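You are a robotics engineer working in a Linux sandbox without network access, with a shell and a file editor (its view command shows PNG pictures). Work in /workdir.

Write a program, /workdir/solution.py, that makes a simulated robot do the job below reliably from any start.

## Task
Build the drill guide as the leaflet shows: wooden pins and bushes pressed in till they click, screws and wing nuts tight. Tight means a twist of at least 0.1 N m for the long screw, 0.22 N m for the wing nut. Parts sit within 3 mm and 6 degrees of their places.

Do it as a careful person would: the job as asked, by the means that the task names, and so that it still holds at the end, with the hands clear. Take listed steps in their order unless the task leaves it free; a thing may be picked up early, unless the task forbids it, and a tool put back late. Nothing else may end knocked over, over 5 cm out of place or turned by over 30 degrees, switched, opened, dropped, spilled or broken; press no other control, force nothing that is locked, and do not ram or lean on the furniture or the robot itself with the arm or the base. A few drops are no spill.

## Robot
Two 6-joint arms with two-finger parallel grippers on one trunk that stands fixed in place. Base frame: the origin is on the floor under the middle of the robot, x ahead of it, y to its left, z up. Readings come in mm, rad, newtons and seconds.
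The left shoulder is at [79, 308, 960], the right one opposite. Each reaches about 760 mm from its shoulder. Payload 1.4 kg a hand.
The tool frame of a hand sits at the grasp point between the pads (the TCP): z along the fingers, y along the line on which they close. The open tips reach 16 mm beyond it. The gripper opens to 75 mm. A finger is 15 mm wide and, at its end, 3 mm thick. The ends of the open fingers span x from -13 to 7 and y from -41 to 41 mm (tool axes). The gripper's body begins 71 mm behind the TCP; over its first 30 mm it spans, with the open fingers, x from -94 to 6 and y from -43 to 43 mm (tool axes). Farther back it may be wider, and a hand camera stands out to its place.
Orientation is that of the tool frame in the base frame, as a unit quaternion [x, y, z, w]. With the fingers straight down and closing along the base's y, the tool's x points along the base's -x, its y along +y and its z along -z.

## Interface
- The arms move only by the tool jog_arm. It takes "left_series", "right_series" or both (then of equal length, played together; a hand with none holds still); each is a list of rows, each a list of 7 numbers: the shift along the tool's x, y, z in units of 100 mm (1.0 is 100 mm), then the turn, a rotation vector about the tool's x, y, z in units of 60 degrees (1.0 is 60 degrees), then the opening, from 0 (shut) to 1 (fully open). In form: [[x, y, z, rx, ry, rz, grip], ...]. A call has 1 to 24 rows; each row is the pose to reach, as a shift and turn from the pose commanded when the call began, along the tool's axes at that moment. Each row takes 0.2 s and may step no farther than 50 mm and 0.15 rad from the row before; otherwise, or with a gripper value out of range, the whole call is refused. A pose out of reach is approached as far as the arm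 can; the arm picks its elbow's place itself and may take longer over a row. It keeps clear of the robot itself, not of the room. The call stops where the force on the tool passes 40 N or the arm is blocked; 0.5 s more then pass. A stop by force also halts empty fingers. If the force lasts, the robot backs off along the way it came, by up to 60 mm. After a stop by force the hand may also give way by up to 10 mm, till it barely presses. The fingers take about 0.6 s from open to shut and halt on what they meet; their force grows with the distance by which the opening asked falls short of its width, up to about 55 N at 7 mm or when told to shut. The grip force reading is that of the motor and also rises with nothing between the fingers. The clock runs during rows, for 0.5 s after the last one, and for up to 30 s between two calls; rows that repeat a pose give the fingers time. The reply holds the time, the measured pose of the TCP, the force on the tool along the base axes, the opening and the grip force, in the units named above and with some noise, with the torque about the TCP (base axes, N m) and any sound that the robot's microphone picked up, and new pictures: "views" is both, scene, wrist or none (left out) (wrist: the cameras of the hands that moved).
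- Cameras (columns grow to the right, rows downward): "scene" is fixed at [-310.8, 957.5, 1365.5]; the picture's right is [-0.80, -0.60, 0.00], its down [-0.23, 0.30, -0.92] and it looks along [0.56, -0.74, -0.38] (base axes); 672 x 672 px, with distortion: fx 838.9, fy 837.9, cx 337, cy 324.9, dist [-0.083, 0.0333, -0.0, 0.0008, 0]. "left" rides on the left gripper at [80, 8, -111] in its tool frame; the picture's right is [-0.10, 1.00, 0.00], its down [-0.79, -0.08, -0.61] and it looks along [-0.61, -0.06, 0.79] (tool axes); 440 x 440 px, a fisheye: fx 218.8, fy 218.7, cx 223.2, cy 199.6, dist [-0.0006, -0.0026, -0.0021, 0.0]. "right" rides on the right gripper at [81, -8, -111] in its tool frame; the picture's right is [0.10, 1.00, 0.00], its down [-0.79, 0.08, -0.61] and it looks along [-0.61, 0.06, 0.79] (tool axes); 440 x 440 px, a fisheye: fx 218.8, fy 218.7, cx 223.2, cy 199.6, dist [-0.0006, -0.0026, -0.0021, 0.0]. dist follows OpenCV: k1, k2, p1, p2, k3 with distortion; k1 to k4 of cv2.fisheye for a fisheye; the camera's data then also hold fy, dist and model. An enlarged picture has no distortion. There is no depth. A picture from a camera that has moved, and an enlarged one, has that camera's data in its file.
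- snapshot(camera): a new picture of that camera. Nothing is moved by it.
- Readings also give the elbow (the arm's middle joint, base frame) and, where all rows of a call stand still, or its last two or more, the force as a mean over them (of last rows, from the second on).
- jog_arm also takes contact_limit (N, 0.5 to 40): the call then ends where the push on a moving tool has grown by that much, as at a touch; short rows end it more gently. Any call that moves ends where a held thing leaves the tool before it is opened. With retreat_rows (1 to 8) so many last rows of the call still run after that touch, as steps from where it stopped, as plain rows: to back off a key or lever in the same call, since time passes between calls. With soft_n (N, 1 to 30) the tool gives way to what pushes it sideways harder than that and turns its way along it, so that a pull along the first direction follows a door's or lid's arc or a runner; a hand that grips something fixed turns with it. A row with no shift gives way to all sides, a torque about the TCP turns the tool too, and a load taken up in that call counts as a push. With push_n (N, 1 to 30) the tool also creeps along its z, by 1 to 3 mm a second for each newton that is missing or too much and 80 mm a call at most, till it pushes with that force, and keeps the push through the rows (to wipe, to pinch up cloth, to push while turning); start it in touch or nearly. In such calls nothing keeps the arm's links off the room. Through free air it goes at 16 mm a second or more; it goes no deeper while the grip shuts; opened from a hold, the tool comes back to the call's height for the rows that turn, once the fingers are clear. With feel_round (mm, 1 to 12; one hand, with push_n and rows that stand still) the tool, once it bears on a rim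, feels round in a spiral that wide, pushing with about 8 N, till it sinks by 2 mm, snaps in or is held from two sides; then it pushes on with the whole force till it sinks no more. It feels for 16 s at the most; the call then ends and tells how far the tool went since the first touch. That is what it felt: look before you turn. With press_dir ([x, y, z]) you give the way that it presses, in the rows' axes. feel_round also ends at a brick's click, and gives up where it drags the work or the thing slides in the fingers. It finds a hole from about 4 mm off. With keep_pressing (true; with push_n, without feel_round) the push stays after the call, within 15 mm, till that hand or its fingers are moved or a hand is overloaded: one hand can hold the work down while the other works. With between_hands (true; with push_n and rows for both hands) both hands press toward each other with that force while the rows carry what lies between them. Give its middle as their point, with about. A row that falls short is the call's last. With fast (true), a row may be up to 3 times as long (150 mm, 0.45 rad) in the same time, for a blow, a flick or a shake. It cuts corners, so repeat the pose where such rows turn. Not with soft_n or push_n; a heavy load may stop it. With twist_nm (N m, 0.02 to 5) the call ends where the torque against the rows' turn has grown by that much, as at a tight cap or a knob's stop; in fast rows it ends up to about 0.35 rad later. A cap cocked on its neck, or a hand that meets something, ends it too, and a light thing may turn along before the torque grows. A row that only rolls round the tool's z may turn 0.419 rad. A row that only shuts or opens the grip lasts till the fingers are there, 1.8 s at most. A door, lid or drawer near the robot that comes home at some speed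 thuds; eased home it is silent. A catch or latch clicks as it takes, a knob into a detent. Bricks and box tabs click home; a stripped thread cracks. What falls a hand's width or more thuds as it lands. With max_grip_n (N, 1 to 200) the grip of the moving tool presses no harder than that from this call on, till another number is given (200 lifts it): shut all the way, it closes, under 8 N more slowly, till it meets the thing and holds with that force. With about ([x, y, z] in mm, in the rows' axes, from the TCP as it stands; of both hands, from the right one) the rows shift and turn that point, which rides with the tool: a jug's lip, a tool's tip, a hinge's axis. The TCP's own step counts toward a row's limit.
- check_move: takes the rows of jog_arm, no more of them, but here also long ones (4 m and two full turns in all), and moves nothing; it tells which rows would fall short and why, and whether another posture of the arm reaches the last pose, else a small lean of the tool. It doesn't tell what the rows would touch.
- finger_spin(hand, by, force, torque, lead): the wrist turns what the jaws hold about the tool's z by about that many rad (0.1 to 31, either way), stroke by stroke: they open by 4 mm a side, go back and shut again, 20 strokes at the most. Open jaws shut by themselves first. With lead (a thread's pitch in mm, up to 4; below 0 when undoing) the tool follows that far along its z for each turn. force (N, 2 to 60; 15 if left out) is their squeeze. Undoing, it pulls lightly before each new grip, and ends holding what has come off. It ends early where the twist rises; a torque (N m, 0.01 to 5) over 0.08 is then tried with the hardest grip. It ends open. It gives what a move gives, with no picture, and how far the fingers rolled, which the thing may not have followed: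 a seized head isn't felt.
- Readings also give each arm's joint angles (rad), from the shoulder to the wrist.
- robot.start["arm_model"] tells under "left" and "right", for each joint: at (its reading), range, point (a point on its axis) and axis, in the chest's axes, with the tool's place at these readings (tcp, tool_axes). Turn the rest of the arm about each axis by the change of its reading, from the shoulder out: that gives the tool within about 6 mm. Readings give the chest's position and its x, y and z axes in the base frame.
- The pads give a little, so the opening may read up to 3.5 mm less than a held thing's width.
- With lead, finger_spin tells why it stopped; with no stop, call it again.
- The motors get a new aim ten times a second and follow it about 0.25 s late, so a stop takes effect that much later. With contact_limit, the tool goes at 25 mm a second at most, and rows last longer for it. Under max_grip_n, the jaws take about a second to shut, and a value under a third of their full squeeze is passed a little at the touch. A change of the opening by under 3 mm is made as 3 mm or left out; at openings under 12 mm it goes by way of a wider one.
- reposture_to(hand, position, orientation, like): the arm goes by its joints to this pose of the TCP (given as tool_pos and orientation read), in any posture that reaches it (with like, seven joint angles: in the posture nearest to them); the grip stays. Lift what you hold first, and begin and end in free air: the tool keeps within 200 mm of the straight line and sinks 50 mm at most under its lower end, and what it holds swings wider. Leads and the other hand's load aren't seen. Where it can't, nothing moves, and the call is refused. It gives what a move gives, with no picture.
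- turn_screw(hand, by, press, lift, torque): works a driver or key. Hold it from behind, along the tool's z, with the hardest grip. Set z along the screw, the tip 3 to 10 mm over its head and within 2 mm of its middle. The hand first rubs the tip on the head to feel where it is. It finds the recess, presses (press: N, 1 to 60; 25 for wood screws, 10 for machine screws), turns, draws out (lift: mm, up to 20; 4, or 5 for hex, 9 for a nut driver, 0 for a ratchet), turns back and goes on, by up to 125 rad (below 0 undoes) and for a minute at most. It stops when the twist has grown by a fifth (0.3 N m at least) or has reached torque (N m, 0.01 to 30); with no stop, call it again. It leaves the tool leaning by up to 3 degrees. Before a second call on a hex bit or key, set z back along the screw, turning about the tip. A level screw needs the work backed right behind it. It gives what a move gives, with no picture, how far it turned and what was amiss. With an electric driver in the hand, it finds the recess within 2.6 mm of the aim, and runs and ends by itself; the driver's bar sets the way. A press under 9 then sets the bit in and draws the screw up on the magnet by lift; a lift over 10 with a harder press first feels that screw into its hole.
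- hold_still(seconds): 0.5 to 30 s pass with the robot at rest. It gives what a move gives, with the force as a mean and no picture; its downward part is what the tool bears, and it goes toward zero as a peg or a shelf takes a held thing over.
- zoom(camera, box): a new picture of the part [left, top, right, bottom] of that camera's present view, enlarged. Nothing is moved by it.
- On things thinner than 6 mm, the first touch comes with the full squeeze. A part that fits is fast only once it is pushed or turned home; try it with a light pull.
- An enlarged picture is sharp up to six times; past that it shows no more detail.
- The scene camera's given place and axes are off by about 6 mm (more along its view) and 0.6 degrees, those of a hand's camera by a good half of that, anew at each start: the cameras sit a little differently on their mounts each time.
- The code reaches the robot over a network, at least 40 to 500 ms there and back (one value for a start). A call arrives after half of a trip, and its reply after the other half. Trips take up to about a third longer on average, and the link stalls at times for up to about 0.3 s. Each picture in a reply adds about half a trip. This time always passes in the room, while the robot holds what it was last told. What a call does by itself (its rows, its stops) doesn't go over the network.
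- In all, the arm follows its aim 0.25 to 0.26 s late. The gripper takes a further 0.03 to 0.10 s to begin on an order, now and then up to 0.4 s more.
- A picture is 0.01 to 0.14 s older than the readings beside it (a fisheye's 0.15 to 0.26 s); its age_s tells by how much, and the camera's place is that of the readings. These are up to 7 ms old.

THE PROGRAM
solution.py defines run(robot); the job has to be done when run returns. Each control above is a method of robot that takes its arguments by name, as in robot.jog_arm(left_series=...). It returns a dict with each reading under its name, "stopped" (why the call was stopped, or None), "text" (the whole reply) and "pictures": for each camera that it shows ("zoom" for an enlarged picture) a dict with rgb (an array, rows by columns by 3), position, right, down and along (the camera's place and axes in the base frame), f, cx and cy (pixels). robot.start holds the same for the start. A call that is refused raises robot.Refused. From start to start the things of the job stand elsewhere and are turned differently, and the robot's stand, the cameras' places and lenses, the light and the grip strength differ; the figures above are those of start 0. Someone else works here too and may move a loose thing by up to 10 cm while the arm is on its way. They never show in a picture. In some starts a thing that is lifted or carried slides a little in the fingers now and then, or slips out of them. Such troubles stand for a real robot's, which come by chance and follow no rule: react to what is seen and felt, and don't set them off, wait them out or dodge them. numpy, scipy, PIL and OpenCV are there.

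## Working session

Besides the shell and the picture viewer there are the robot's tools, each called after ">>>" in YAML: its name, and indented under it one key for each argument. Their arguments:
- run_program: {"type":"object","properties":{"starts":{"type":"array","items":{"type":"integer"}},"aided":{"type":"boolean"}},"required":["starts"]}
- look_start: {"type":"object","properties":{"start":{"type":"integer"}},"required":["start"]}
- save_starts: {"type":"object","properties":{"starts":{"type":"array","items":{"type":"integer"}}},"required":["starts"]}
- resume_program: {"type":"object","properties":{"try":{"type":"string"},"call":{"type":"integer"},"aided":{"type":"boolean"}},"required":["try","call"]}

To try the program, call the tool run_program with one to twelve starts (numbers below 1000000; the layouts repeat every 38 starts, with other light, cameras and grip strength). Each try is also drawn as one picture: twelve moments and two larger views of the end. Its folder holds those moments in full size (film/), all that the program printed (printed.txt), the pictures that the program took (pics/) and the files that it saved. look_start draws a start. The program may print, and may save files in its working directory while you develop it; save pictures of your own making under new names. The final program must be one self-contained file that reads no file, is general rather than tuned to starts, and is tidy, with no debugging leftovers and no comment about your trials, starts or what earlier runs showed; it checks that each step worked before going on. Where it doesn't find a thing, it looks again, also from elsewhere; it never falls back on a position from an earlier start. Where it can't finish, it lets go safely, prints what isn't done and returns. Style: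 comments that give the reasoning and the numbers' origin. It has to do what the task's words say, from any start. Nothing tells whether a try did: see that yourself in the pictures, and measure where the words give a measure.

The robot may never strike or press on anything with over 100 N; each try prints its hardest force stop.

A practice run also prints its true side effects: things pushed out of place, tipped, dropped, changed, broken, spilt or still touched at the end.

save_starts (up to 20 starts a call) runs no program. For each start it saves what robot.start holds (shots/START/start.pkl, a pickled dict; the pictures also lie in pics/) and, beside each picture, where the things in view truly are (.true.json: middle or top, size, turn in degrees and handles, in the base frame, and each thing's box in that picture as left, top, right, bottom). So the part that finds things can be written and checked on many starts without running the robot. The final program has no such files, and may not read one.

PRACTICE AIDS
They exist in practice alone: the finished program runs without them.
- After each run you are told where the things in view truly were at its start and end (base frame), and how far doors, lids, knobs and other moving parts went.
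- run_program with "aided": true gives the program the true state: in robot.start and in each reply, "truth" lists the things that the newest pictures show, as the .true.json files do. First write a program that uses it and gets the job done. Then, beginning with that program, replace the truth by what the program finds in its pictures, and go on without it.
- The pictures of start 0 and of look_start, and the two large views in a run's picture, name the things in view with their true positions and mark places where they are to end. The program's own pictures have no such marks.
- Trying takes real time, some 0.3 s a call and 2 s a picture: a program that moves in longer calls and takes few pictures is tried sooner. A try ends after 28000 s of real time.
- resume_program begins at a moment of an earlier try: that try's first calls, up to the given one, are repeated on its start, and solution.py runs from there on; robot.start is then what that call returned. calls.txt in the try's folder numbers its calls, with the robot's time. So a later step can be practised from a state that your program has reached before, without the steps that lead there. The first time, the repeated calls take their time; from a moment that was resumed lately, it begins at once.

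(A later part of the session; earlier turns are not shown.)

```bash
cd /workdir && cat src/30_arm.py src/50_cell.py
```

```text
# ======================================================================================
# The arms
# ======================================================================================

# Joint ranges and link lengths are those of robot.start["arm_model"], written for the six
# joints that move: base yaw, shoulder, elbow, wrist pitch, wrist yaw, roll.
JOINT_LOW = np.array([-2.5, -1.536, -1.536, -1.536, -1.536, -2.059])
JOINT_HIGH = np.array([2.5, 2.059, 1.483, 1.536, 1.536, 2.059])
JOINT_AXES = np.array([Z, Y, Y, Y, Z, X])
LINKS = np.array([(20, 0, 0), (0, 0, 264), (245, 0, 60), (74, 0, 0), (0, 0, 0), (166.3, 0, -44)], float)
TOOL_AXES = np.array([[0, 0, 1.0], [0, 1, 0], [-1, 0, 0]])
STIFFNESS = np.array([120, 120, 130, 10, 10, 10.0])  # N m per rad, from pressing on the mat
LINK_MASSES = np.array([0, 1.4, 1.0, 0.45, 0.4, 0.7])  # kg, rough: they only shape the sag


def chain(q):
    """The frame of each link at its joint, and last the tool's pose, from the arm's foot."""
    frames, R, p = [], np.eye(3), np.zeros(3)
    for angle, axis, link in zip(q, JOINT_AXES, LINKS):
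        R = R @ turn(axis * angle)
        frames.append(pose(p, R))
        p = p + R @ link
    return frames + [pose(p, R @ TOOL_AXES)]


def joints_for(T):
    """Joint angles for a tool pose (or a stack of them), elbow up. Out of reach, the arm is stretched."""
    wrist = T[..., :3, 3] - 166.3 * T[..., :3, 2] - 44 * T[..., :3, 0]
    yaw = np.arctan2(wrist[..., 1], wrist[..., 0])
    cos, sin = np.cos(yaw)[..., None], np.sin(yaw)[..., None]
    outward, sideways = cos * T[..., 0, :3] + sin * T[..., 1, :3], cos * T[..., 1, :3] - sin * T[..., 0, :3]
    side, roll = np.arcsin(np.clip(sideways[..., 2], -1, 1)), np.arctan2(sideways[..., 0], sideways[..., 1])
    pitch = np.arctan2(-T[..., 2, 2], outward[..., 2])
    out, up = np.hypot(wrist[..., 0], wrist[..., 1]) - 20 - 74 * np.cos(pitch), wrist[..., 2] + 74 * np.sin(pitch)
    upper, fore = 264, np.hypot(245, 60)
    bend = np.arccos(np.clip((out ** 2 + up ** 2 - upper ** 2 - fore ** 2) / (2 * upper * fore), -1, 1))
    shoulder = np.arctan2(out, up) - np.arctan2(fore * np.sin(bend), upper + fore * np.cos(bend))
    elbow = bend - np.arctan2(245, 60)
    return np.stack([yaw, shoulder, elbow, pitch - shoulder - elbow, side, roll], -1)


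def weight_torques(q):
    """What the arm's own weight puts on each joint, N m."""
    frames = chain(q)
    origins = np.array([frame[:3, 3] for frame in frames]) / 1000
    weights = np.outer(LINK_MASSES, -9.81 * Z)
    moments = np.cross((origins[:-1] + origins[1:]) / 2, weights)
    about_joints = np.cumsum(moments[::-1], 0)[::-1] - np.cross(origins[:-1], np.cumsum(weights[::-1], 0)[::-1])
    return np.array([frame[:3, :3] @ axis @ m for frame, axis, m in zip(frames, JOINT_AXES, about_joints)])


def levers(q):
    """How far (m) the fingertips move for one rad of each joint."""
    frames = chain(q)
    tip = place(frames[-1], 12 * Z)
    return np.array([np.cross(frame[:3, :3] @ axis, tip - frame[:3, 3]) for frame, axis in zip(frames, JOINT_AXES)]) / 1000


USUAL_TORQUES = weight_torques([0, 0.7, -0.2, 0.9, 0, 0])  # at work over the mat


def finger_pieces(opening):
    """The two fingers as convex pieces in the tool's frame: wedges with a blunt tip."""
    sections = [(16, -6, 3), (-11, -32, 7.5), (-49, -68, 22), (-71, -94, 28)]  # z, back edge, thickness
    return [np.vstack([block((back, 6.5), side * (opening / 2 + np.array([0, thick])), (z,))
                       for z, back, thick in pair])
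            for side in (-1, 1) for pair in zip(sections, sections[1:])]


HAND_PIECES = [block((-94, 8), (-45, 45), (-101, -71)), block((-74, -14), (-30, 30), (-205, -101))]
CAMERA_PIECES = [block((66, 104), (-24, 24), (-140, -103)), block((-14, 66), (-14, 14), (-128, -114))]

# An arm's errors: its foot's place (3), joint zeros (6), sag per N m (6), and the camera's
# seat (3 + 3). The spreads follow the figures given for the robot.
ERROR_SPREAD = np.r_[150, 150, 8, [0.045] * 6, 1e-5, 0.002, 0.004, 0.01, 0.01, 1e-5, [3.5] * 3, [0.007] * 3]


class Arm:
    """One arm. Its methods take and give true poses in the bench's frame."""

    def __init__(self, robot, name, latest):
        self.robot, self.name, self.latest = robot, name, latest
        self.side = 1 if name == "left" else -1
        self.foot = np.array([60.0, 300.0 * self.side, 960.0])
        self.errors = np.zeros(len(ERROR_SPREAD))
        self.lens = {key: value for key, value in robot.start["pictures"][name].items() if key != "rgb"}
        self.mount = inverse(self.read_pose()) @ shifted(camera_pose(self.lens), -self.foot)
        self.opening, self.aim = 75.0, self.read_pose()
        self.held, self.hold = None, None  # what the fingers hold, and its pose in the tool's frame

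    # ---- between readings and truth

    def read(self, what):
        return self.latest[f"{self.name}_{what}"]

    def read_pose(self):
        axes = Rotation.from_quat(self.read("orientation")).as_matrix()
        return pose(np.array(self.read("tool_pos")) - self.foot, axes)

    def base(self):
        return self.foot + self.errors[:3]

    def flange(self, q, torques, errors):
        return shifted(chain(q + errors[3:9] + errors[9:15] * torques)[-1], self.foot + errors[:3])

    def seat(self, errors):
        return pose(errors[15:18], turn(errors[18:21]))

    def true_pose(self, reading):
        q = joints_for(reading)
        return self.flange(q, weight_torques(q), self.errors)

    def joints(self, T):
        """The joint readings at which the tool truly is at T."""
        q = joints_for(shifted(T, -self.base())) - self.errors[3:9]
        return q - self.errors[9:15] * weight_torques(q)

    def pose(self):
        return self.true_pose(self.read_pose())

    def eye(self):
        """The camera's true pose in the tool's frame."""
        return self.mount @ self.seat(self.errors)

    def width(self):
        return self.read("gripper_width")

    def slack(self, T):
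        """How far (rad) the joints stay from their limits and from a straight elbow at T."""
        q = joints_for(pose(-self.base()) @ T)
        read = q - self.errors[3:9] - self.errors[9:15] * USUAL_TORQUES
        straight = np.minimum(q[..., 2], read[..., 2]) + np.arctan2(245, 60) - 0.25
        return np.minimum(np.minimum(read - JOINT_LOW, JOINT_HIGH - read).min(-1), straight)

    # ---- moving

    def call(self, control, **arguments):
        reply = getattr(self.robot, control)(**arguments)
        self.latest.update(reply)
        return reply

    def jog(self, rows, **options):
        return self.call("jog_arm", **{f"{self.name}_series": rows}, **options)

    def send(self, aims, **options):
        """Runs through aims, given as the poses that would be read. Returns why it stopped early, if it did."""
        path = [self.aim]
        for aim in aims:
            distance, angle = gap(path[-1], aim)
            count = int(np.ceil(max(distance / 48, angle / 0.146, 1)))
            path += [blend(path[-1], aim, i / count) for i in range(1, count)] + [aim]
        for first in range(1, len(path), 24):
            steps = inverse(self.aim) @ path[first:first + 24]
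            reply = self.jog([[*(T[:3, 3] / 100).tolist(), *(turn_vector(T) / np.radians(60)).tolist(),
                               self.opening / 75] for T in steps], **options)
            if reply["stopped"]:
                self.aim = self.read_pose()
                return reply["stopped"]
            self.aim = path[first + len(steps) - 1]
        return None

    def anchor(self):
        """Makes the present pose the commanded one, where that is no longer known."""
        self.call("reposture_to", hand=self.name, position=self.read("tool_pos"),
                  orientation=self.read("orientation"), like=self.read("joint angles"))
        self.aim = self.read_pose()

    def aim_for(self, T, push=0.0):
        """What to aim at for the tool to be at T and to push down there (N)."""
        q = self.joints(T)
        return chain(q - levers(q) @ Z * push / STIFFNESS)[-1]

    def line(self, goal, step=20.0, swing=0.12):
        start = self.pose()
        distance, angle = gap(start, goal)
        count = int(np.ceil(max(distance / step, angle / swing, 1)))
        return [blend(start, goal, (i + 1) / count) for i in range(count)]

    def follow(self, poses, wait=2, **options):
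        """Runs through poses, bearing what is held. The rows of waiting let the arm come to rest."""
        weight = WEIGHTS.get(self.held.kind, 0) if self.held else 0
        aims = [self.aim_for(T, -weight) for T in poses]
        return self.send(aims + aims[-1:] * wait, **options)

    def nudge(self, shift=(0, 0, 0), push=0.0, rows=1, wait=2):
        """Moves the aim on by a shift (mm) and by more downward push (N).

        Sideways shifts go mostly to the soft wrist joints: the friction of shoulder and elbow
        would swallow them, and in touch they then change the downward push least.
        """
        arms = levers(joints_for(self.read_pose()))
        yields = arms / STIFFNESS[:, None]
        force = np.linalg.solve(arms.T @ yields, np.multiply(shift, (1, 1, 0)) / 1000) - push * Z
        goal = chain(joints_for(shifted(self.aim, Z * shift[2])) + yields @ force)[-1]
        return self.send([blend(self.aim, goal, min((i + 1) / rows, 1)) for i in range(rows + wait)])

    def trim(self, goal, across=0.6, up=1.5, tries=5):
        """Takes out the few mm by which friction and sag leave the tool off a pose."""
        for _ in range(tries):
            miss = goal[:3, 3] - self.pose()[:3, 3]
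            off = np.array([np.hypot(*miss[:2]) > across] * 2 + [abs(miss[2]) > up])
            if not off.any() or self.nudge(np.clip(miss * off * 0.9, -6, 6)):
                break

    def relax(self):
        """Takes the aim back to where the tool is, so that the arm does not spring when it lets go."""
        self.send([blend(self.aim, self.read_pose(), min(i / 2, 1)) for i in (1, 2, 3)])

    def bearing(self):
        """The upward force on the tool. It is good to about 1 N; the sideways ones are not."""
        return self.read("contact_force")[2]

    def grip(self, opening, **options):
        """Moves the fingers alone and returns the opening that they reach."""
        self.opening = float(np.clip(opening, 0, 75))
        self.jog([[0.0] * 6 + [self.opening / 75]] * 3, **options)
        return self.width()

    # ---- looking

    def snapshot(self):
        return View(self, self.robot.snapshot(camera=self.name)["pictures"][self.name])

    def close_up(self, points, margin=6.0):
        """An enlarged picture that holds the given points, with a margin in mm."""
        local = place(inverse(self.pose() @ self.eye()), np.atleast_2d(points))
        pixels = project(self.lens, local)
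        half = np.ptp(pixels, axis=0).max() / 2 + margin * self.lens["f"] / np.linalg.norm(local, axis=1).min()
        half = np.clip(half, 37, 150)  # a box of 74 px is the sixfold enlargement
        centre = np.clip((pixels.min(0) + pixels.max(0)) / 2, half, 439 - half)
        box = np.r_[centre - half, centre + half].tolist()
        return View(self, self.robot.zoom(camera=self.name, box=box)["pictures"]["zoom"])


# ======================================================================================
# Keeping clear of things
# ======================================================================================

def with_margins(*groups):
    """Rows of (x, y, z, margin, side): side tells which finger a point moves with."""
    return np.vstack([np.c_[points, np.full(len(points), margin), np.full(len(points), side)]
                      for points, margin, side in groups])


# The farther from the fingertips, the less exactly a point's place is known.
SHUT = finger_pieces(0)
HAND_SKIN = with_margins((skin(SHUT[0], 3), 0, -1), (skin(SHUT[3], 3), 0, 1),
                         *[(skin(SHUT[i], 7), 1.5, side) for i, side in ((1, -1), (2, -1), (4, 1), (5, 1))],
                         *[(skin(piece, 11), 5, 0) for piece in HAND_PIECES + CAMERA_PIECES])
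FINGER_SKIN = HAND_SKIN[HAND_SKIN[:, 4] != 0]
WRIST_SKIN = with_margins((skin(block((-40, 112), (-38, 38), (-40, 88)), 16), 10, 0))  # on the wrist pitch link


def finger_points(opening):
    return FINGER_SKIN[:, :3] + np.outer(FINGER_SKIN[:, 4], Y * opening / 2)


class Thing:
    """A loose part: what kind it is, where it lies and whether it is built in."""

    def __init__(self, kind, T):
        self.kind, self.solid, self.pose, self.built = kind, SOLIDS[kind], T, False

    @property
    def middle(self):
        return place(self.pose, self.solid.middle)


class Obstacles:
    """Convex pieces standing on the bench."""

    FIXED = [(faces_of(piece), piece.min(0), piece.max(0)) for piece in SUPPORTS + FURNITURE]

    def __init__(self, things, fixed=True):
        self.pieces = self.FIXED * fixed
        for thing in things:
            for faces, corners in zip(thing.solid.pieces, thing.solid.parts):
                corners = place(thing.pose, corners)
                self.pieces.append((faces @ inverse(thing.pose), corners.min(0), corners.max(0)))
        self.low, self.high = (np.array([piece[i] for piece in self.pieces]) for i in (1, 2))

    def clearance(self, points, margins=0.0, enough=12.0):
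        """The least room that the points have beyond their margins, counted up to `enough`."""
        margins = np.broadcast_to(margins, len(points))
        reach = enough + margins.max()
        close = ((self.low < points.max(0) + reach) & (self.high > points.min(0) - reach)).all(1)
        for i in np.nonzero(close)[0]:
            faces, low, high = self.pieces[i]
            near = ((points > low - reach) & (points < high + reach)).all(1)
            if near.any():
                enough = min(enough, ((points[near] @ faces[:, :3].T + faces[:, 3]).max(1) - margins[near]).min())
        return enough

    def around(self, arm, T, opening, load=None):
        """The room round a hand at T, and round the points (tool frame) of what it carries."""
        points = HAND_SKIN[:, :3] + np.outer(HAND_SKIN[:, 4], Y * opening / 2)
        wrist = shifted(chain(joints_for(shifted(T, -arm.base())))[3], arm.base())
        room = min(self.clearance(place(T, points), HAND_SKIN[:, 3]),
                   self.clearance(place(wrist, WRIST_SKIN[:, :3]), WRIST_SKIN[:, 3]))
        return room if load is None else min(room, self.clearance(place(T, load)))


class Cell:
    """The two arms and all that is known of the bench."""

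    def __init__(self, robot):
        latest = dict(robot.start)
        self.left, self.right = self.arms = [Arm(robot, name, latest) for name in ("left", "right")]
        self.things = []

    def obstacles(self, *without):
        held = [arm.held for arm in self.arms]
        return Obstacles([thing for thing in self.things if thing not in held + list(without)])

    def other(self, arm):
        return self.right if arm is self.left else self.left

    def home(self, arm):
        """Up and to its own side, where the arm is out of the other one's way."""
        return pose(arm.base() + (215, 40 * arm.side + 35, 20), hand_axes(0, 0))

    def park(self, arm):
        if gap(arm.pose(), self.home(arm))[0] > 25:
            self.travel(arm, self.home(arm), alone=False)

    def route(self, arm, start, goal):
        """Poses from start to goal: up, across by the joints, and down; as low as is free."""
        obstacles = self.obstacles()
        load = arm.held and place(arm.hold, arm.held.solid.skin)

        def room(T):
            return obstacles.around(arm, T, arm.opening, load) if arm.slack(T) > 0 else -np.inf

        def raised(T, height, pull):
            inward = unit((arm.base() - T[:3, 3]) * (1, 1, 0))
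            return shifted(T, Z * max(height - T[2, 3], 0) + inward * pull * (T[0, 3] > arm.errors[0] + 380))

        def straight(A, B):
            count = int(np.ceil(gap(A, B)[0] / 15))
            return [blend(A, B, (i + 1) / count) for i in range(count)]

        least = [min(6, room(T) - 0.5) for T in (start, goal)]
        lowest = min(start[2, 3], goal[2, 3])
        for rise, pull in sorted(itertools.product((0, 25, 50, 80, 120, 170, 230), (0, 25, 60, 120)), key=sum):
            up, down = (raised(T, lowest + rise, pull) for T in (start, goal))
            a, b = arm.joints(up), arm.joints(down)
            count = int(np.ceil(max(abs(b - a) @ (500, 500, 400, 220, 170, 45) / 45, abs(b - a).sum() / 0.17, 1)))
            across = [arm.true_pose(chain(a + (b - a) * (i + 1) / count)[-1]) for i in range(count)]
            legs = straight(start, up), across, straight(down, goal)
            needs = least[0], 6 if count > 2 else min(least), least[1]
            if all(room(T) >= need for leg, need in zip(legs, needs) for T in leg):
                return [T for leg in legs for T in leg]
        raise Trouble(f"no free way for the {arm.name} hand")

    def travel(self, arm, goal, alone=True):
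        if alone:
            self.park(self.other(arm))
        stopped = arm.follow(self.route(arm, arm.pose(), goal))
        if stopped:
            raise Trouble(f"the {arm.name} arm was stopped on its way: {stopped}")

    def viewpoint(self, arm, x, y, z, yaw, lean):
        """The asked pose, or one drawn back and leant forward till it is free and in reach."""
        obstacles = self.obstacles()
        for back in range(0, 200, 15):
            inward = unit((arm.base() - (x, y, z)) * (1, 1, 0))
            T = pose((x, y, z + back / 4) + back * inward, hand_axes(yaw, lean + back / 8))
            if arm.slack(T) > 0.08 and obstacles.around(arm, T, arm.opening) >= 12:
                return T
        return None
```

```bash
cd /workdir && cat src/40_views.py src/45_fit.py
```

```text
# ======================================================================================
# Pictures
# ======================================================================================

def camera_pose(picture):
    axes = np.c_[picture["right"], picture["down"], picture["along"]]
    return pose(picture["position"], Rotation.from_matrix(axes).as_matrix())


def bent(lens, angle):
    return angle * (1 + sum(k * angle ** (2 * i + 2) for i, k in enumerate(lens["dist"])))


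def centre_of(lens):
    """cx and cy count from the picture's corner, arrays from the middle of the first pixel."""
    return np.array([lens["cx"], lens["cy"]]) - 0.5


def project(lens, points):
    """Pixels of points given in the camera's frame."""
    if lens.get("model") == "fisheye":
        off_axis = np.maximum(np.hypot(points[:, 0], points[:, 1]), 1e-9)
        scale = bent(lens, np.arctan2(off_axis, points[:, 2])) / off_axis
    else:
        scale = 1 / np.maximum(points[:, 2], 1e-3)
    return points[:, :2] * scale[:, None] * (lens["f"], lens.get("fy", lens["f"])) + centre_of(lens)


class View:
    """A picture of a hand camera, with the camera's true pose."""

    def __init__(self, arm, picture):
        self.arm, self.lens, self.rgb = arm, picture, picture["rgb"]
        self.q = joints_for(shifted(camera_pose(picture), -arm.foot) @ inverse(arm.mount))
        self.torques = weight_torques(self.q)
        self.opening, self.field = arm.width(), None
        self.hand = [faces_of(piece) for piece in finger_pieces(self.opening) + HAND_PIECES]
        self.update()

    def update(self):
        """Takes up the arm's present calibration."""
        self.tool = self.arm.flange(self.q, self.torques, self.arm.errors)
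        self.pose = self.tool @ self.arm.eye()
        self.eye = self.pose[:3, 3]

    def pixels(self, points):
        return project(self.lens, place(inverse(self.pose), points))

    def rays(self, pixels):
        lens = self.lens
        flat = (pixels - centre_of(lens)) / (lens["f"], lens.get("fy", lens["f"]))
        radius = angle = np.linalg.norm(flat, axis=1)
        if lens.get("model") == "fisheye":
            for _ in range(3):
                angle = angle + radius - bent(lens, angle)
        else:
            angle = np.arctan(radius)
        return np.c_[unit(flat) * np.sin(angle)[:, None], np.cos(angle)] @ self.pose[:3, :3].T

    def on_plane(self, pixels, z):
        rays = self.rays(pixels)
        return self.eye + rays * ((z - self.eye[2]) / np.minimum(rays[:, 2], -1e-3))[:, None]

    def scale(self, point):
        """Pixels per mm at a point."""
        return self.lens["f"] / np.linalg.norm(point - self.eye, axis=-1)

    def shows(self, points, margin=1.0, border=4):
        """Which points lie in the picture and are not behind the hand itself (mm of margin)."""
        pixels = self.pixels(points)
        seen = ((pixels > border) & (pixels < np.array(self.rgb.shape[1::-1]) - 1 - border)).all(1)
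        seen &= unit(points - self.eye) @ self.pose[:3, 2] > 0.5  # the fisheye's rim is black
        if margin is not None:
            back = inverse(self.tool)
            seen[seen] = ~screened(place(back, points[seen]), place(back, self.eye), self.hand, -margin)
        return seen


def dark_spots(view):
    """Pixels of round dark spots: peaks of the smaller curvature of the brightness."""
    brightness = np.log(view.rgb.max(2).astype(np.float32) + 15)
    best = 0
    for size in (1.2, 1.8, 2.6, 3.8, 5.5):
        smooth = cv2.GaussianBlur(brightness, (0, 0), size)
        xx, yy, xy = (cv2.Sobel(smooth, -1, dx, dy) / 4 for dx, dy in ((2, 0), (0, 2), (1, 1)))
        best = np.maximum(best, size ** 2 * ((xx + yy) / 2 - np.hypot((xx - yy) / 2, xy)))
    rows, columns = np.nonzero((best == cv2.dilate(best, np.ones((5, 5)))) & (best > 0.06))
    return np.c_[columns, rows].astype(float)


def find_pattern(view, spots, holes, z, least, yaw_limit=np.pi, stretch=0.15):
    """Looks for a pattern of holes on a level top at height z, before the camera is trusted.

    Pairs of spots are tried as pairs of holes; the best trials are then fitted with a
    homography's affine part, which takes up a few degrees of camera error. Returns the
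    pattern's pose, the holes that were matched and their pixels, or None.
    """
    points = view.on_plane(spots, z)
    keep = (np.linalg.norm(points - view.eye, axis=1) < 2.0 * (view.eye[2] - z)) & view.shows(points, 4)
    spots, found = spots[keep], points[keep, :2] @ (1, 1j)
    model = holes[:, :2] @ (1, 1j)
    trials = []
    for i, j in itertools.combinations(range(len(model)), 2):
        if 60 < abs(model[j] - model[i]) < 170:
            ratio = (found[None] - found[:, None]) / (model[j] - model[i])
            a, b = np.nonzero((abs(abs(ratio) - 1) < stretch) & (abs(np.angle(ratio)) <= yaw_limit))
            trials += list(found[a, None] + ratio[a, b, None] * (model - model[i]))
    if not trials:
        return None
    trials = np.array(trials)
    misses = np.array([abs(column[:, None] - found).min(1) for column in trials.T])
    best = None
    terms = np.c_[np.ones(len(model)), model, 0.02 * model.conj()]
    for guess in trials[np.argsort(-np.exp(-(misses / 4) ** 2).sum(0))[:12]]:
        for limit in (6, 4, 3):
            distance = abs(guess[:, None] - found)
            nearest, matched = distance.argmin(1), distance.min(1) < limit
            if matched.sum() < least:
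                break
            answer = np.linalg.lstsq(np.vstack([terms[matched], [0, 0, 0.1]]),
                                     np.r_[found[nearest[matched]], 0], rcond=None)[0]
            guess = terms @ answer
        else:
            score = np.exp(-(distance.min(1) / 3) ** 2).sum()
            if best is None or score > best[0]:
                T = flat_pose(answer[0].real, answer[0].imag, z - holes[0, 2], np.angle(answer[1]))
                best = score, T, holes[matched, :3], spots[nearest[matched]]
    return best and best[1:]


PLAN_X, PLAN_Y = np.arange(300, 680.0), np.arange(-575, 460.0)  # a plan has one cell per mm


def plan_view(view, z):
    """The picture redrawn from above on the level z, and how finely (px per mm) it shows each cell.

    Colours are logarithms relative to the mat's, which takes out exposure and colour cast.
    """
    coarse = block(PLAN_X[2::5], PLAN_Y[2::5], (z,))
    shape = len(PLAN_X) // 5, len(PLAN_Y) // 5

    def fine(values):
        return cv2.resize(values.reshape(*shape, -1).astype(np.float32), (len(PLAN_Y), len(PLAN_X)))

    colour = np.log(cv2.remap(view.rgb, fine(view.pixels(coarse)), None, cv2.INTER_CUBIC) + np.float32(8))
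    detail = fine(view.scale(coarse) * unit(view.eye - coarse)[:, 2]) * (fine(view.shows(coarse, 3)) > 0.99)
    mat = (detail > 0.3) & (PLAN_X[:, None] > MAT_X[0]) & (PLAN_Y > MAT_Y[0]) & (PLAN_Y < MAT_Y[1])
    samples = colour[mat][::7]
    if len(samples) < 500:
        return colour, 0 * detail
    # Wood and paint are all redder than the mat, which is the greenest thing in view.
    green = samples @ (-0.75, 1, -0.25)
    return colour - np.median(samples[green > np.percentile(green, 65)], 0).astype(np.float32), detail


def footprint(pieces, margin):
    """The cells of a plan that lie under convex pieces or within a margin of them."""
    mask = np.zeros((len(PLAN_X), len(PLAN_Y)), np.uint8)
    for corners in pieces:
        cells = np.rint(corners[:, 1::-1] - (PLAN_Y[0], PLAN_X[0])).astype(np.int32)
        cv2.fillConvexPoly(mask, cv2.convexHull(cells), 1)
    return cv2.distanceTransform(1 - mask, cv2.DIST_L2, 5) <= margin


def mosaic(views, z, known=()):
    """One plan from many pictures, each cell from those that show it best.

    The known pieces are left out. Returns the plan and which of its cells are seen at all.
    """
    total, weights = 0, 1e-9
    for view in views:
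        colour, detail = plan_view(view, z)
        stretch = [(view.eye[2] - z) / np.clip(view.eye[2] - corners[:, 2:], 30, view.eye[2] - z) for corners in known]
        detail = detail * ~footprint([view.eye + (corners - view.eye) * s for corners, s in zip(known, stretch)], 3)
        total, weights = total + colour * detail[..., None] ** 6, weights + detail ** 6
    return total / weights[..., None], weights > 0.3 ** 6


# ======================================================================================
# Fitting shapes to the edges in pictures
# ======================================================================================

def edge_field(view):
    """Per pixel, the 2 x 2 tensor of the squared colour gradient, in units of the grain.

    Dividing by the local brightness makes an edge as strong in the hand's shadow as in the
    light. Hue counts more than brightness, as a shadow on the grey mat has no edge in it.
    """
    if view.field is None:
        red, green, blue = view.rgb.astype(np.float32).transpose(2, 0, 1)
        grey, size = (red + green + blue) / 3, 0.7 if view.lens.get("model") == "fisheye" else 1.2
        planes = [cv2.GaussianBlur(grey, (0, 0), size)]
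        planes += [1.5 * cv2.GaussianBlur(channel - green, (0, 0), 1.3 * size) for channel in (red, blue)]
        gx, gy = (np.array([cv2.Sobel(plane, -1, *order) for plane in planes]) for order in ((1, 0), (0, 1)))
        field = np.array([(gx * gx).sum(0), (gx * gy).sum(0), (gy * gy).sum(0)])
        field /= (cv2.GaussianBlur(grey, (0, 0), 8 * size) + 25) ** 2
        view.field = field / max(np.median((field[0] + field[2])[40:180, 60:380]), 1e-4)
    return view.field


def edge_strength(view, pixels, normals):
    """How much more the colour changes across a line than along it."""
    xx, xy, yy = (map_coordinates(plane, np.moveaxis(pixels, -1, 0)[::-1], order=1) for plane in edge_field(view))
    nx, ny = normals[..., 0], normals[..., 1]
    across = np.maximum(xx * nx * nx + 2 * xy * nx * ny + yy * ny * ny, 0)
    return np.maximum(np.sqrt(across) - 0.7 * np.sqrt(np.maximum(xx + yy - across, 0)), 0)


def credit(strength):
    """0 for grain, towards 1 for a clear edge, so that one bright edge cannot outvote the rest."""
    return strength ** 2 / (strength ** 2 + 2.5 ** 2)


def visible_edges(solid, T, view, cover=(), most=260):
    """Edge points in the solid's frame, and their normals in the picture.

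    cover: (solid, pose) pairs that may stand in front. None: not even the hand does.
    """
    points, along = solid.edges(place(inverse(T), view.eye))
    keep = view.shows(place(T, points), None if cover is None else 0.6)
    for other, there in cover or ():
        back = inverse(there)
        keep &= ~screened(place(back @ T, points), place(back, view.eye), other.pieces, 0.05)
    keep = np.nonzero(keep)[0]
    keep = keep[::len(keep) // most + 1]
    tangent = unit(view.pixels(place(T, points[keep] + 0.1 * along[keep])) - view.pixels(place(T, points[keep])))
    return points[keep], tangent[:, ::-1] * (1, -1)


def freedom(shifts=(), turns=()):
    """Ways in which a pose is uncertain: shifts (mm) and turns (rad), each as long as its spread."""
    return np.array([np.r_[v, 0, 0, 0] for v in shifts] + [np.r_[0, 0, 0, v] for v in turns])


def nearest_edges(view, pixels, normals, span):
    """For each pixel, the way along its normal to the best edge within about `span`, and its worth."""
    steps = np.linspace(-1.5, 1.5, 25) * span
    profile = edge_strength(view, pixels[:, None] + steps[:, None] * normals[:, None], normals[:, None])
    before, here, after = profile[:, :-2], profile[:, 1:-1], profile[:, 2:]
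    worth = credit(here) * (here >= np.maximum(before, after)) * np.exp(-0.5 * (steps[1:-1] / span) ** 2)
    pick = np.arange(len(pixels)), worth.argmax(1)
    nudge = 0.5 * (after - before)[pick] / np.maximum((2 * here - before - after)[pick], 1e-6)
    return steps[1:-1][pick[1]] + np.clip(nudge, -1, 1) * (steps[1] - steps[0]), worth[pick]


def fit(solid, T, views, free, reach=2.0, cover=(), pivot=None):
    """Moves a solid, within `free`, till its edges lie on those of the pictures.

    reach is how far off (mm) the edges may be at first. Returns the pose and the share of
    its visible edges that the pictures bear out.
    """
    centre = place(T, solid.middle) if pivot is None else pivot
    amounts, support = np.zeros(len(free)), 0.0

    def moved(u):
        twist = u @ free
        return shifted(swung(T, centre, twist[3:]), twist[:3])

    for width in np.geomspace(reach, min(reach, 0.35), 7):
        now = moved(amounts)
        nudged = [moved(amounts + 0.01 * step) for step in np.eye(len(free))]
        slopes, offsets, weights, worths = [], [], [], []
        for view in views:
            points, normals = visible_edges(solid, now, view, cover)
            if len(points) >= 8:
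                pixels, span = view.pixels(place(now, points)), max(width * view.scale(centre), 1.2)
                offset, worth = nearest_edges(view, pixels, normals, span)
                slope = [((view.pixels(place(other, points)) - pixels) * normals).sum(1) / 0.01 for other in nudged]
                slopes.append(np.array(slope).T / span)
                offsets.append(offset / span)
                # Neighbouring samples share their errors: a picture counts as 60 of them.
                weights.append(9 * worth * min(1, 60 / len(points)))
                worths.append(worth)
        if not slopes:
            return T, 0.0
        slope, offset, weight = np.vstack(slopes), np.concatenate(offsets), np.concatenate(weights)
        change = np.zeros(len(free))
        for _ in range(4):
            trust = weight / (1 + 6 * (offset - slope @ change) ** 2)
            change = np.linalg.solve(slope.T * trust @ slope + np.eye(len(free)), slope.T * trust @ offset - amounts)
        amounts, support = amounts + change, np.concatenate(worths).mean()
    return moved(amounts), support


def edge_maps(view, blur):
    """Edge credit for eight directions of the normal, widened by `blur` pixels."""
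    xx, xy, yy = edge_field(view)
    maps = []
    for angle in np.arange(8) * np.pi / 8:
        nx, ny = np.float32(np.cos(angle)), np.float32(np.sin(angle))
        across = np.maximum(xx * nx * nx + 2 * xy * nx * ny + yy * ny * ny, 0)
        strength = np.maximum(np.sqrt(across) - np.sqrt(np.maximum(xx + yy - across, 0)), 0)
        maps.append(cv2.GaussianBlur(credit(strength), (0, 0), blur))
    return np.array(maps)


def search(solid, guesses, views, shifts, cover=(), keep=3, most=90):
    """Scores each guessed pose at each shift by the edges under it. Returns the best, one per guess."""
    step = np.sort(np.linalg.norm(shifts - shifts[0], axis=1))[1]
    maps = [edge_maps(view, max(0.6, 0.45 * step * view.scale(place(guesses[0], solid.middle)))) for view in views]
    results = []
    for T in guesses:
        scores = np.zeros(len(shifts))
        for view, field in zip(views, maps):
            points, normals = visible_edges(solid, T, view, cover, most)
            if len(points) >= 8:
                there = place(T, points)
                pixels = view.pixels(there)
                slopes = np.array([view.pixels(there + axis) - pixels for axis in np.eye(3)])
                pixels = np.rint(pixels + np.tensordot(shifts, slopes, 1)).astype(int)
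                pixels = np.clip(pixels, 0, np.array(field.shape[:0:-1]) - 1)
                bins = np.rint(np.arctan2(normals[:, 1], normals[:, 0]) * 8 / np.pi).astype(int) % 8
                scores += field[bins, pixels[..., 1], pixels[..., 0]].sum(1) / max(len(points), 30)
        results.append((scores.max() / len(views), shifted(T, shifts[scores.argmax()])))
    return [T for _, T in sorted(results, key=lambda result: -result[0])[:keep]]


def grid(reach, step, first=X, second=Y):
    steps = np.arange(-np.ceil(reach / step), np.ceil(reach / step) + 1) * step
    return np.array([a * first + b * second for a in steps for b in steps if np.hypot(a, b) <= reach + step])
```

```bash
cd /workdir && cat src/55_survey.py src/60_parts.py
```

```text
# ======================================================================================
# The survey: where the arms stand, and how their readings are off
# ======================================================================================

# Hand poses (x, y, z, yaw, lean) that between them see all the mat from some 200 mm, and
# that spread each joint over the angles at which it will work.
VIEWPOINTS = {
    "left": [(410, 330, 850, 15, 0), (500, 340, 850, -10, 22), (440, 190, 870, 75, 25), (505, 200, 845, 0, 18),
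             (400, 170, 850, -10, -5), (440, 200, 880, -95, -25), (510, 70, 850, -20, 20), (400, 20, 850, -25, 5),
             (450, 40, 870, -80, 30), (470, -20, 870, -35, 22)],
    "right": [(400, -470, 850, -15, 0), (520, -460, 850, 0, 20), (515, -340, 850, 10, 15), (400, -330, 850, 15, 0),
              (440, -170, 880, -70, 30), (400, -200, 880, 80, -15), (530, -160, 870, 5, 30), (410, -90, 860, 30, 5),
              (450, -20, 870, 25, 20), (400, 60, 870, 55, 10)],
}


def adjust(arms, sightings, poses):
    """Fits the arms' errors, and the flat poses of the loose things, to all sightings at once.

    A sighting is (view, name, points, pixels, normals, weights): points of the thing `name`
    (one in `poses`, the "bench" or the "hand") were seen at these pixels, measured along the
    normals. The spread of the errors is the prior. Returns the median miss in pixels.
    """
    size = len(ERROR_SPREAD)
    first = {key: i * size for i, key in enumerate(arms)}
    first.update({name: len(arms) * size + 3 * i for i, name in enumerate(poses)})
    prior = np.r_[np.ones(len(arms) * size), np.full(3 * len(poses), 1e-6)]
    nudges = [flat_pose(*step[:2], 0, step[2] / 100) for step in 0.001 * np.eye(3)]
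    for _ in range(8):
        errors = np.concatenate([arm.errors / ERROR_SPREAD for arm in arms] + [np.zeros(3 * len(poses))])
        normal_matrix, gradient, misses, cameras = np.diag(prior), prior * errors, [], {}
        for view, name, points, pixels, normals, weights in sightings:
            if view not in cameras:
                varied = view.arm.errors + 0.001 * np.eye(size + 1, size, -1) * ERROR_SPREAD
                cameras[view] = [inverse((np.eye(4) if name == "hand" else view.arm.flange(view.q, view.torques, e))
                                         @ view.arm.mount @ view.arm.seat(e)) for e in varied]
            T = poses.get(name, np.eye(4))
            variants = [back @ T for back in cameras[view]] + [cameras[view][0] @ T @ nudge for nudge in nudges]
            miss, *others = (((project(view.lens, place(V, points)) - pixels) * normals).sum(1) for V in variants)
            slope = np.zeros((len(miss), len(prior)))
            slope[:, first[view.arm]:first[view.arm] + size] = (others[:size] - miss).T / 0.001
            if name in poses:
                slope[:, first[name]:first[name] + 3] = (others[size:] - miss).T / 0.001
            trust = weights / np.sqrt(1 + (miss / 0.5) ** 2)  # a far miss is likely a mismatch
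            normal_matrix += slope.T * trust @ slope
            gradient += slope.T * trust @ miss
            misses.append(miss)
        change = -np.linalg.solve(normal_matrix, gradient)
        for arm in arms:
            arm.errors = arm.errors + change[first[arm]:first[arm] + size] * ERROR_SPREAD
        for name in poses:
            x, y, yaw = change[first[name]:first[name] + 3]
            poses[name] = poses[name] @ flat_pose(x, y, 0, yaw / 100)
    return np.median(abs(np.concatenate(misses)))


def hole_sighting(view, name, holes, pixels):
    """Hole centres as a sighting: each is measured across and down the picture."""
    return (view, name, np.repeat(holes, 2, 0), np.repeat(pixels, 2, 0),
            np.tile(np.eye(2), (len(holes), 1)), np.full(2 * len(holes), 4.0))


def find_bench(cell):
    """Looks for the racks from above all tall things; that tells roughly where the arms stand."""
    arm = cell.left
    for x, y in ((400, 230), (440, 300), (350, 130), (440, 130), (350, 350)):
        arm.follow(arm.line(pose((x, y, 965), hand_axes(0, 3)), 40), wait=3)
        view = arm.snapshot()
        found = find_pattern(view, dark_spots(view), RACK_HOLES, RACK_HOLES[0, 2], 7, yaw_limit=0.5)
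        if found:
            adjust([arm], [hole_sighting(view, "bench", *found[1:])], {})
            cell.right.errors[:2] = arm.errors[:2]
            return
    raise Trouble("the racks are nowhere to be seen")


def commonest(poses):
    """The pose that most of the others agree with."""
    return max(poses, key=lambda A: sum(gap(A, B)[0] < 25 and gap(A, B)[1] < 0.2 for B in poses))


def find_slab(views, kind):
    """The rough pose of the board (pale wood) or the fence (dark wood), from a plan of its colour."""
    solid = SOLIDS[kind]
    red, green, blue = cv2.GaussianBlur(mosaic(views, MAT + 20)[0], (0, 0), 1.5).transpose(2, 0, 1)
    if kind == "board":
        likely = (red - blue > 0.12) & (red - green < 0.3) & (green > 0.1)
    else:
        likely = (red - green > 0.12) & (red - green < 0.65) & (green < 0.05)
    likely = cv2.resize((likely & (PLAN_Y < 330)).astype(np.float32), None, fx=0.5, fy=0.5, interpolation=cv2.INTER_AREA)
    x, y = np.mgrid[-200:201:2, -200:201:2]
    best = []
    for yaw in np.radians(np.arange(-45, 45, 1.5)):
        beyond = np.maximum(abs(x * np.cos(yaw) + y * np.sin(yaw)) - solid.high[0],
                            abs(y * np.cos(yaw) - x * np.sin(yaw)) - solid.high[1])
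        template = np.where(beyond < 0, 1, np.where(beyond < 14, -0.8, 0)).astype(np.float32)
        score = cv2.filter2D(likely, -1, template, borderType=cv2.BORDER_CONSTANT) / (beyond < 0).sum()
        i, j = np.unravel_index(score.argmax(), score.shape)
        best.append((score[i, j], PLAN_X[2 * i], PLAN_Y[2 * j], MAT, yaw))
    return flat_pose(*max(best)[1:]) if max(best)[0] > 0.3 else None


def edge_sightings(view, poses, rough):
    """Matches the edges of all big things. rough: first shift the whole scene onto the picture."""
    solids = {"bench": (BENCH, np.eye(4)), **{name: (SOLIDS[name], T) for name, T in poses.items()}}
    offset = np.eye(4)
    if rough:
        scene = Solid.joined(solids.values())
        scene.middle = view.on_plane(np.array([[220.0, 110.0]]), MAT)[0]
        offset = search(scene, [offset], [view], grid(26, 2), most=400)[0]
        offset = fit(scene, offset, [view], freedom(4 * np.eye(3), 0.02 * np.eye(3)), 4)[0]
    sightings = []
    for name, (solid, T) in solids.items():
        cover = [(other, offset @ there) for other, there in solids.values() if other is not solid]
        points, normals = visible_edges(solid, offset @ T, view, cover, 400)
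        near = view.scale(place(T, points)) > 0.6
        points, normals = points[near], normals[near]
        if len(points) >= 8:
            pixels = view.pixels(place(offset @ T, points))
            way, worth = nearest_edges(view, pixels, normals, 1.5)
            sightings.append((view, name, points, pixels + way[:, None] * normals, normals, worth ** 2))
    return sightings


def finger_sightings(arm):
    """The fingertips at two openings: the known way between them tells how far off they are."""
    sightings, offset = [], np.eye(4)
    for opening in (14, 45, 75):
        tips = Solid(finger_pieces(arm.grip(opening))[::3], spacing=0.6)
        tips.samples = tips.samples[tips.samples[:, 2] > -6]
        view = arm.close_up(place(arm.pose(), tips.samples[:, :3]), 8)
        T = search(tips, [view.tool @ offset], [view], grid(2 if sightings else 10, 0.7, *view.pose[:3, :2].T), None)[0]
        T, support = fit(tips, T, [view], freedom(4 * np.eye(3)), 2, None)
        if support < 0.4:
            raise Trouble(f"the {arm.name} camera does not show its fingertips")
        offset = inverse(view.tool) @ T
        points, normals = visible_edges(tips, T, view, None)
        pixels = view.pixels(place(T, points))
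        way, worth = nearest_edges(view, pixels, normals, 1.5)
        sightings.append((view, "hand", points, pixels + way[:, None] * normals, normals, worth ** 2))
    return sightings


def survey(cell):
    """Takes pictures all over the mat, and of the fingertips against the pale board."""
    find_bench(cell)
    views, fingers = [], []
    for arm in cell.arms:
        for viewpoint in VIEWPOINTS[arm.name]:
            T = cell.viewpoint(arm, *viewpoint)
            if T is not None:
                cell.travel(arm, T)
                views.append(arm.snapshot())
        cell.travel(arm, cell.viewpoint(arm, 500, 60 * arm.side - 112, 850, -25 * arm.side, 15))
        fingers += finger_sightings(arm)
    return views, fingers


def calibrate(cell, views, fingers):
    """Calibrates both arms: first on the patterns of holes, then on all edges of the big things.

    Returns the poses of board, fence and plate.
    """
    sightings, plates = [], []
    for view in views:
        spots = dark_spots(view)
        racks = find_pattern(view, spots, RACK_HOLES, RACK_HOLES[0, 2], 7, yaw_limit=0.3)
        plate = find_pattern(view, spots, PLATE_HOLES, MAT + 12, 9)
        if racks and np.linalg.norm(place(racks[0], RACK_HOLES[5, :3]) - RACK_HOLES[5, :3]) < 60:
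            sightings.append(hole_sighting(view, "bench", *racks[1:]))
        if plate:
            sightings.append(hole_sighting(view, "plate", *plate[1:]))
            plates.append(plate[0])
    poses = {"plate": commonest(plates)} if plates else {}
    adjust(cell.arms, sightings + fingers, poses)
    for view in views:
        view.update()
    for kind in ("board", "fence"):
        T = find_slab(views, kind)
        if T is not None:
            guesses = [T @ flat_pose(0, 0, 0, yaw) for yaw in np.radians(np.arange(-5, 5.1, 1))]
            T = search(SOLIDS[kind], guesses, views, grid(16, 2), most=200)[0]
            poses[kind] = fit(SOLIDS[kind], T, views, freedom((5 * X, 5 * Y), (0.03 * Z,)), 3)[0]
    for rough in (True, True, False, False):
        sightings = [sighting for view in views for sighting in edge_sightings(view, poses, rough)]
        miss = adjust(cell.arms, sightings + fingers, poses)
        for view in views:
            view.update()
    return poses, miss, sightings


# ======================================================================================
# Finding the loose parts
# ======================================================================================

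# The tilts (degrees from upright) at which each kind can rest: on an end, on its side,
# on head and tip, or leaning on something.
TILTS = {
    "blue bush": (0, 25, 48, 72, 90, 180), "red bush": (0, 25, 48, 72, 90, 180),
    "index pin": (0, 30, 55, 75, 90, 180), "screw": (86, 70, 100), "pin": (90, 0),
    "wing nut": (90, 0, 120, 180), "stop block": (0,), "washer": (0,), "fence": (0,), "plate": (0,),
}
ROUND = {"blue bush", "red bush", "index pin", "screw", "pin", "washer"}


def floor_at(cell, points, *without):
    """The height of what lies under each point: table, mat, or a slab lying on the mat."""
    on_mat = (points[:, 0] > MAT_X[0]) & (points[:, 1] > MAT_Y[0]) & (points[:, 1] < MAT_Y[1])
    height = np.where(on_mat, MAT, TABLE)
    for thing in cell.things:
        if thing.kind in ("board", "fence", "plate") and thing not in without:
            corners = thing.solid.parts[0]
            local = place(inverse(thing.pose), points)
            top = thing.pose[2, 3] + corners[:, 2].max()
            above = (abs(local[:, :2]) < corners[:, :2].max(0)).all(1) & (points[:, 2] > top - 6)
            height = np.where(above, np.maximum(height, top), height)
    return height


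def resting(cell, kind, middle, tilt, yaw, *without):
    """A part tilted about its y axis, turned (degrees), and let down at a place till it touches."""
    solid = SOLIDS[kind]
    T = pose(middle, turn(Z * np.radians(yaw)) @ turn(Y * np.radians(tilt))) @ pose(-solid.middle)
    corners = place(T, solid.corners)
    floor = floor_at(cell, corners * (1, 1, 0) + Z * middle[2], *without)
    return shifted(T, Z * (floor - corners[:, 2]).max())


def rest_poses(cell, kind, middle, *without):
    """All the ways in which a part may rest about a place."""
    step = {"screw": 5, "stop block": 6}.get(kind, 15)
    poses = []
    for tilt in TILTS[kind]:
        level = tilt % 180 == 0
        yaws = [0] if level and kind in ROUND else range(0, 180 if level else 360, step)
        poses += [resting(cell, kind, middle, tilt, yaw, *without) for yaw in yaws]
    return poses


def tilt_of(T):
    return np.degrees(np.arccos(np.clip(T[2, 2], -1, 1)))


def resting_freedom(kind, T):
    """How a resting part's pose is uncertain. Its height is known about as well as the camera's."""
    turns = [] if kind in ROUND else [0.15 * Z]
    if 10 < tilt_of(T) < 170:
        turns = [0.15 * Z, 0.1 * unit(np.cross(Z, T[:3, 2]))] + ([] if kind in ROUND else [0.12 * T[:3, 2]])
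    return freedom((4 * X, 4 * Y, 0.6 * Z), turns)


def neighbours(cell, thing, middle, reach=70):
    """What may hide a part at this place, for `cover`."""
    near = [other for other in cell.things if other is not thing
            and np.linalg.norm(other.middle - middle) < other.solid.radius + reach]
    return [(other.solid, other.pose) for other in near] + [(RACK_SHAPES, np.eye(4))]


def recognise(cell, kind, middle, views, reach, step, thing=None, last=None):
    """The rest pose near a place that the pictures bear out best, and how well they do."""
    solid, cover = SOLIDS[kind], neighbours(cell, thing, middle)
    guesses = rest_poses(cell, kind, middle, thing) + ([] if last is None else [last])
    guesses = search(solid, guesses, views, grid(reach, step), cover, keep=5)
    fits = [fit(solid, T, views, resting_freedom(kind, T), 1.5 * step, cover) for T in guesses]
    return max(fits, key=lambda result: result[1])


def peaks(values, spacing, least, most):
    """The highest values of a plan, a spacing apart, with their places."""
    values, found = values.copy(), []
    while len(found) < most and values.max() > least:
        i, j = np.unravel_index(values.argmax(), values.shape)
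        found.append((values[i, j], np.array([PLAN_X[i], PLAN_Y[j], MAT + 10])))
        cv2.circle(values, (int(j), int(i)), spacing, 0, -1)
    return found


def disc(size):
    return cv2.getStructuringElement(cv2.MORPH_ELLIPSE, (size, size))


def gleams(plan, seen):
    """0 to 1 for bare metal: it is bluer than the mat, and has narrow highlights, as no shadow has."""
    # What runs on for 70 mm along x or y is the mat's edge or grain, so it is taken away.
    odd = [plan - median_filter(plan[::2, ::2], size).repeat(2, 0).repeat(2, 1)[:, :len(PLAN_Y)]
           for size in ((35, 1, 1), (1, 35, 1))]
    hue = np.min([cv2.GaussianBlur(d @ (-0.4, -0.6, 1), (0, 0), 0.8) for d in odd], 0)
    narrow = cv2.morphologyEx(np.float32(np.where(seen, plan[..., 1], 3)), cv2.MORPH_TOPHAT, disc(9))
    highlight = np.min([narrow] + [abs(d[..., 1]) for d in odd], 0)
    seen = seen & (PLAN_X[:, None] > MAT_X[0] + 1) & (PLAN_Y > MAT_Y[0] + 3) & (plan @ (-1, 0, 1) < 0.5)
    return np.float32(np.clip(np.maximum(hue, 0) / 0.07 + highlight / 0.3 - 0.2, 0, 1) * seen)


def likely_places(cell, kind, views, most):
    """Where a plan shows the colour of this kind or, for bare metal, a gleam of its shape."""
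    known = [place(thing.pose, part) for thing in cell.things for part in thing.solid.parts]
    plan, seen = mosaic(views, MAT + (4 if kind == "screw" else 10), known + FURNITURE)
    red, green, blue = plan.transpose(2, 0, 1)
    if kind in ("wing nut", "washer"):
        return peaks(cv2.GaussianBlur(gleams(plan, seen), (0, 0), 7), 28, 0.15, most)
    if kind == "screw":
        values, streaks = gleams(plan, seen), []
        x, y = np.mgrid[-20:21, -20:21]
        for yaw in np.radians(np.arange(0, 180, 12)):
            along, across = abs(x * np.cos(yaw) + y * np.sin(yaw)), abs(y * np.cos(yaw) - x * np.sin(yaw))
            bar, flanks = (along < 17) & (across < 2.6), (along < 14) & (across > 6) & (across < 12)
            streaks.append(cv2.filter2D(values, -1, np.float32(bar / bar.sum() - 1.5 * flanks / flanks.sum())))
        return peaks(np.max(streaks, 0), 22, 0.12, most)
    colour = {"blue bush": np.minimum(blue - red - 0.45, blue - green - 0.15),
              "index pin": np.minimum(green - blue - 0.65, 0.4 - red + green),
              "pin": np.minimum(red - blue - 0.25, green)}.get(kind, red - green - 0.55) > 0
    # Stop blocks and red bushes differ in size: only a block, its hole filled, holds a 31 mm disc.
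    wide = cv2.morphologyEx(np.uint8(binary_fill_holes(colour)), cv2.MORPH_OPEN, disc(31))
    colour = wide if kind == "stop block" else colour & (cv2.dilate(wide, disc(25)) == 0)
    size = 12 if kind == "stop block" else 5
    return peaks(cv2.GaussianBlur(np.float32(colour), (0, 0), size), 3 * size, 0.2, most)


def best_views(views, point, count=3):
    around = point + circle(12, 0, count=6)
    merit = [view.shows(around).mean() ** 2 * view.scale(point) * unit(view.eye - point)[2] for view in views]
    return [views[i] for i in np.argsort(merit)[::-1][:count] if merit[i] > 0.6 * max(merit) > 0]


def find_parts(cell, kind, count, views):
    """Up to `count` parts of a kind that the cell does not know of yet, the clearest first."""
    found = []
    for likeness, middle in likely_places(cell, kind, views, count + 3):
        chosen = best_views(views, middle)
        if chosen:
            T, support = recognise(cell, kind, middle, chosen, 10, 1.5)
            found.append((likeness * support, T))
    things = []
    for _, T in sorted(found, key=lambda result: -result[0]):
        thing = Thing(kind, T)
        if all(np.linalg.norm(thing.middle - other.middle) > 14 for other in things + cell.things):
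            things.append(thing)
    return things[:count]
```

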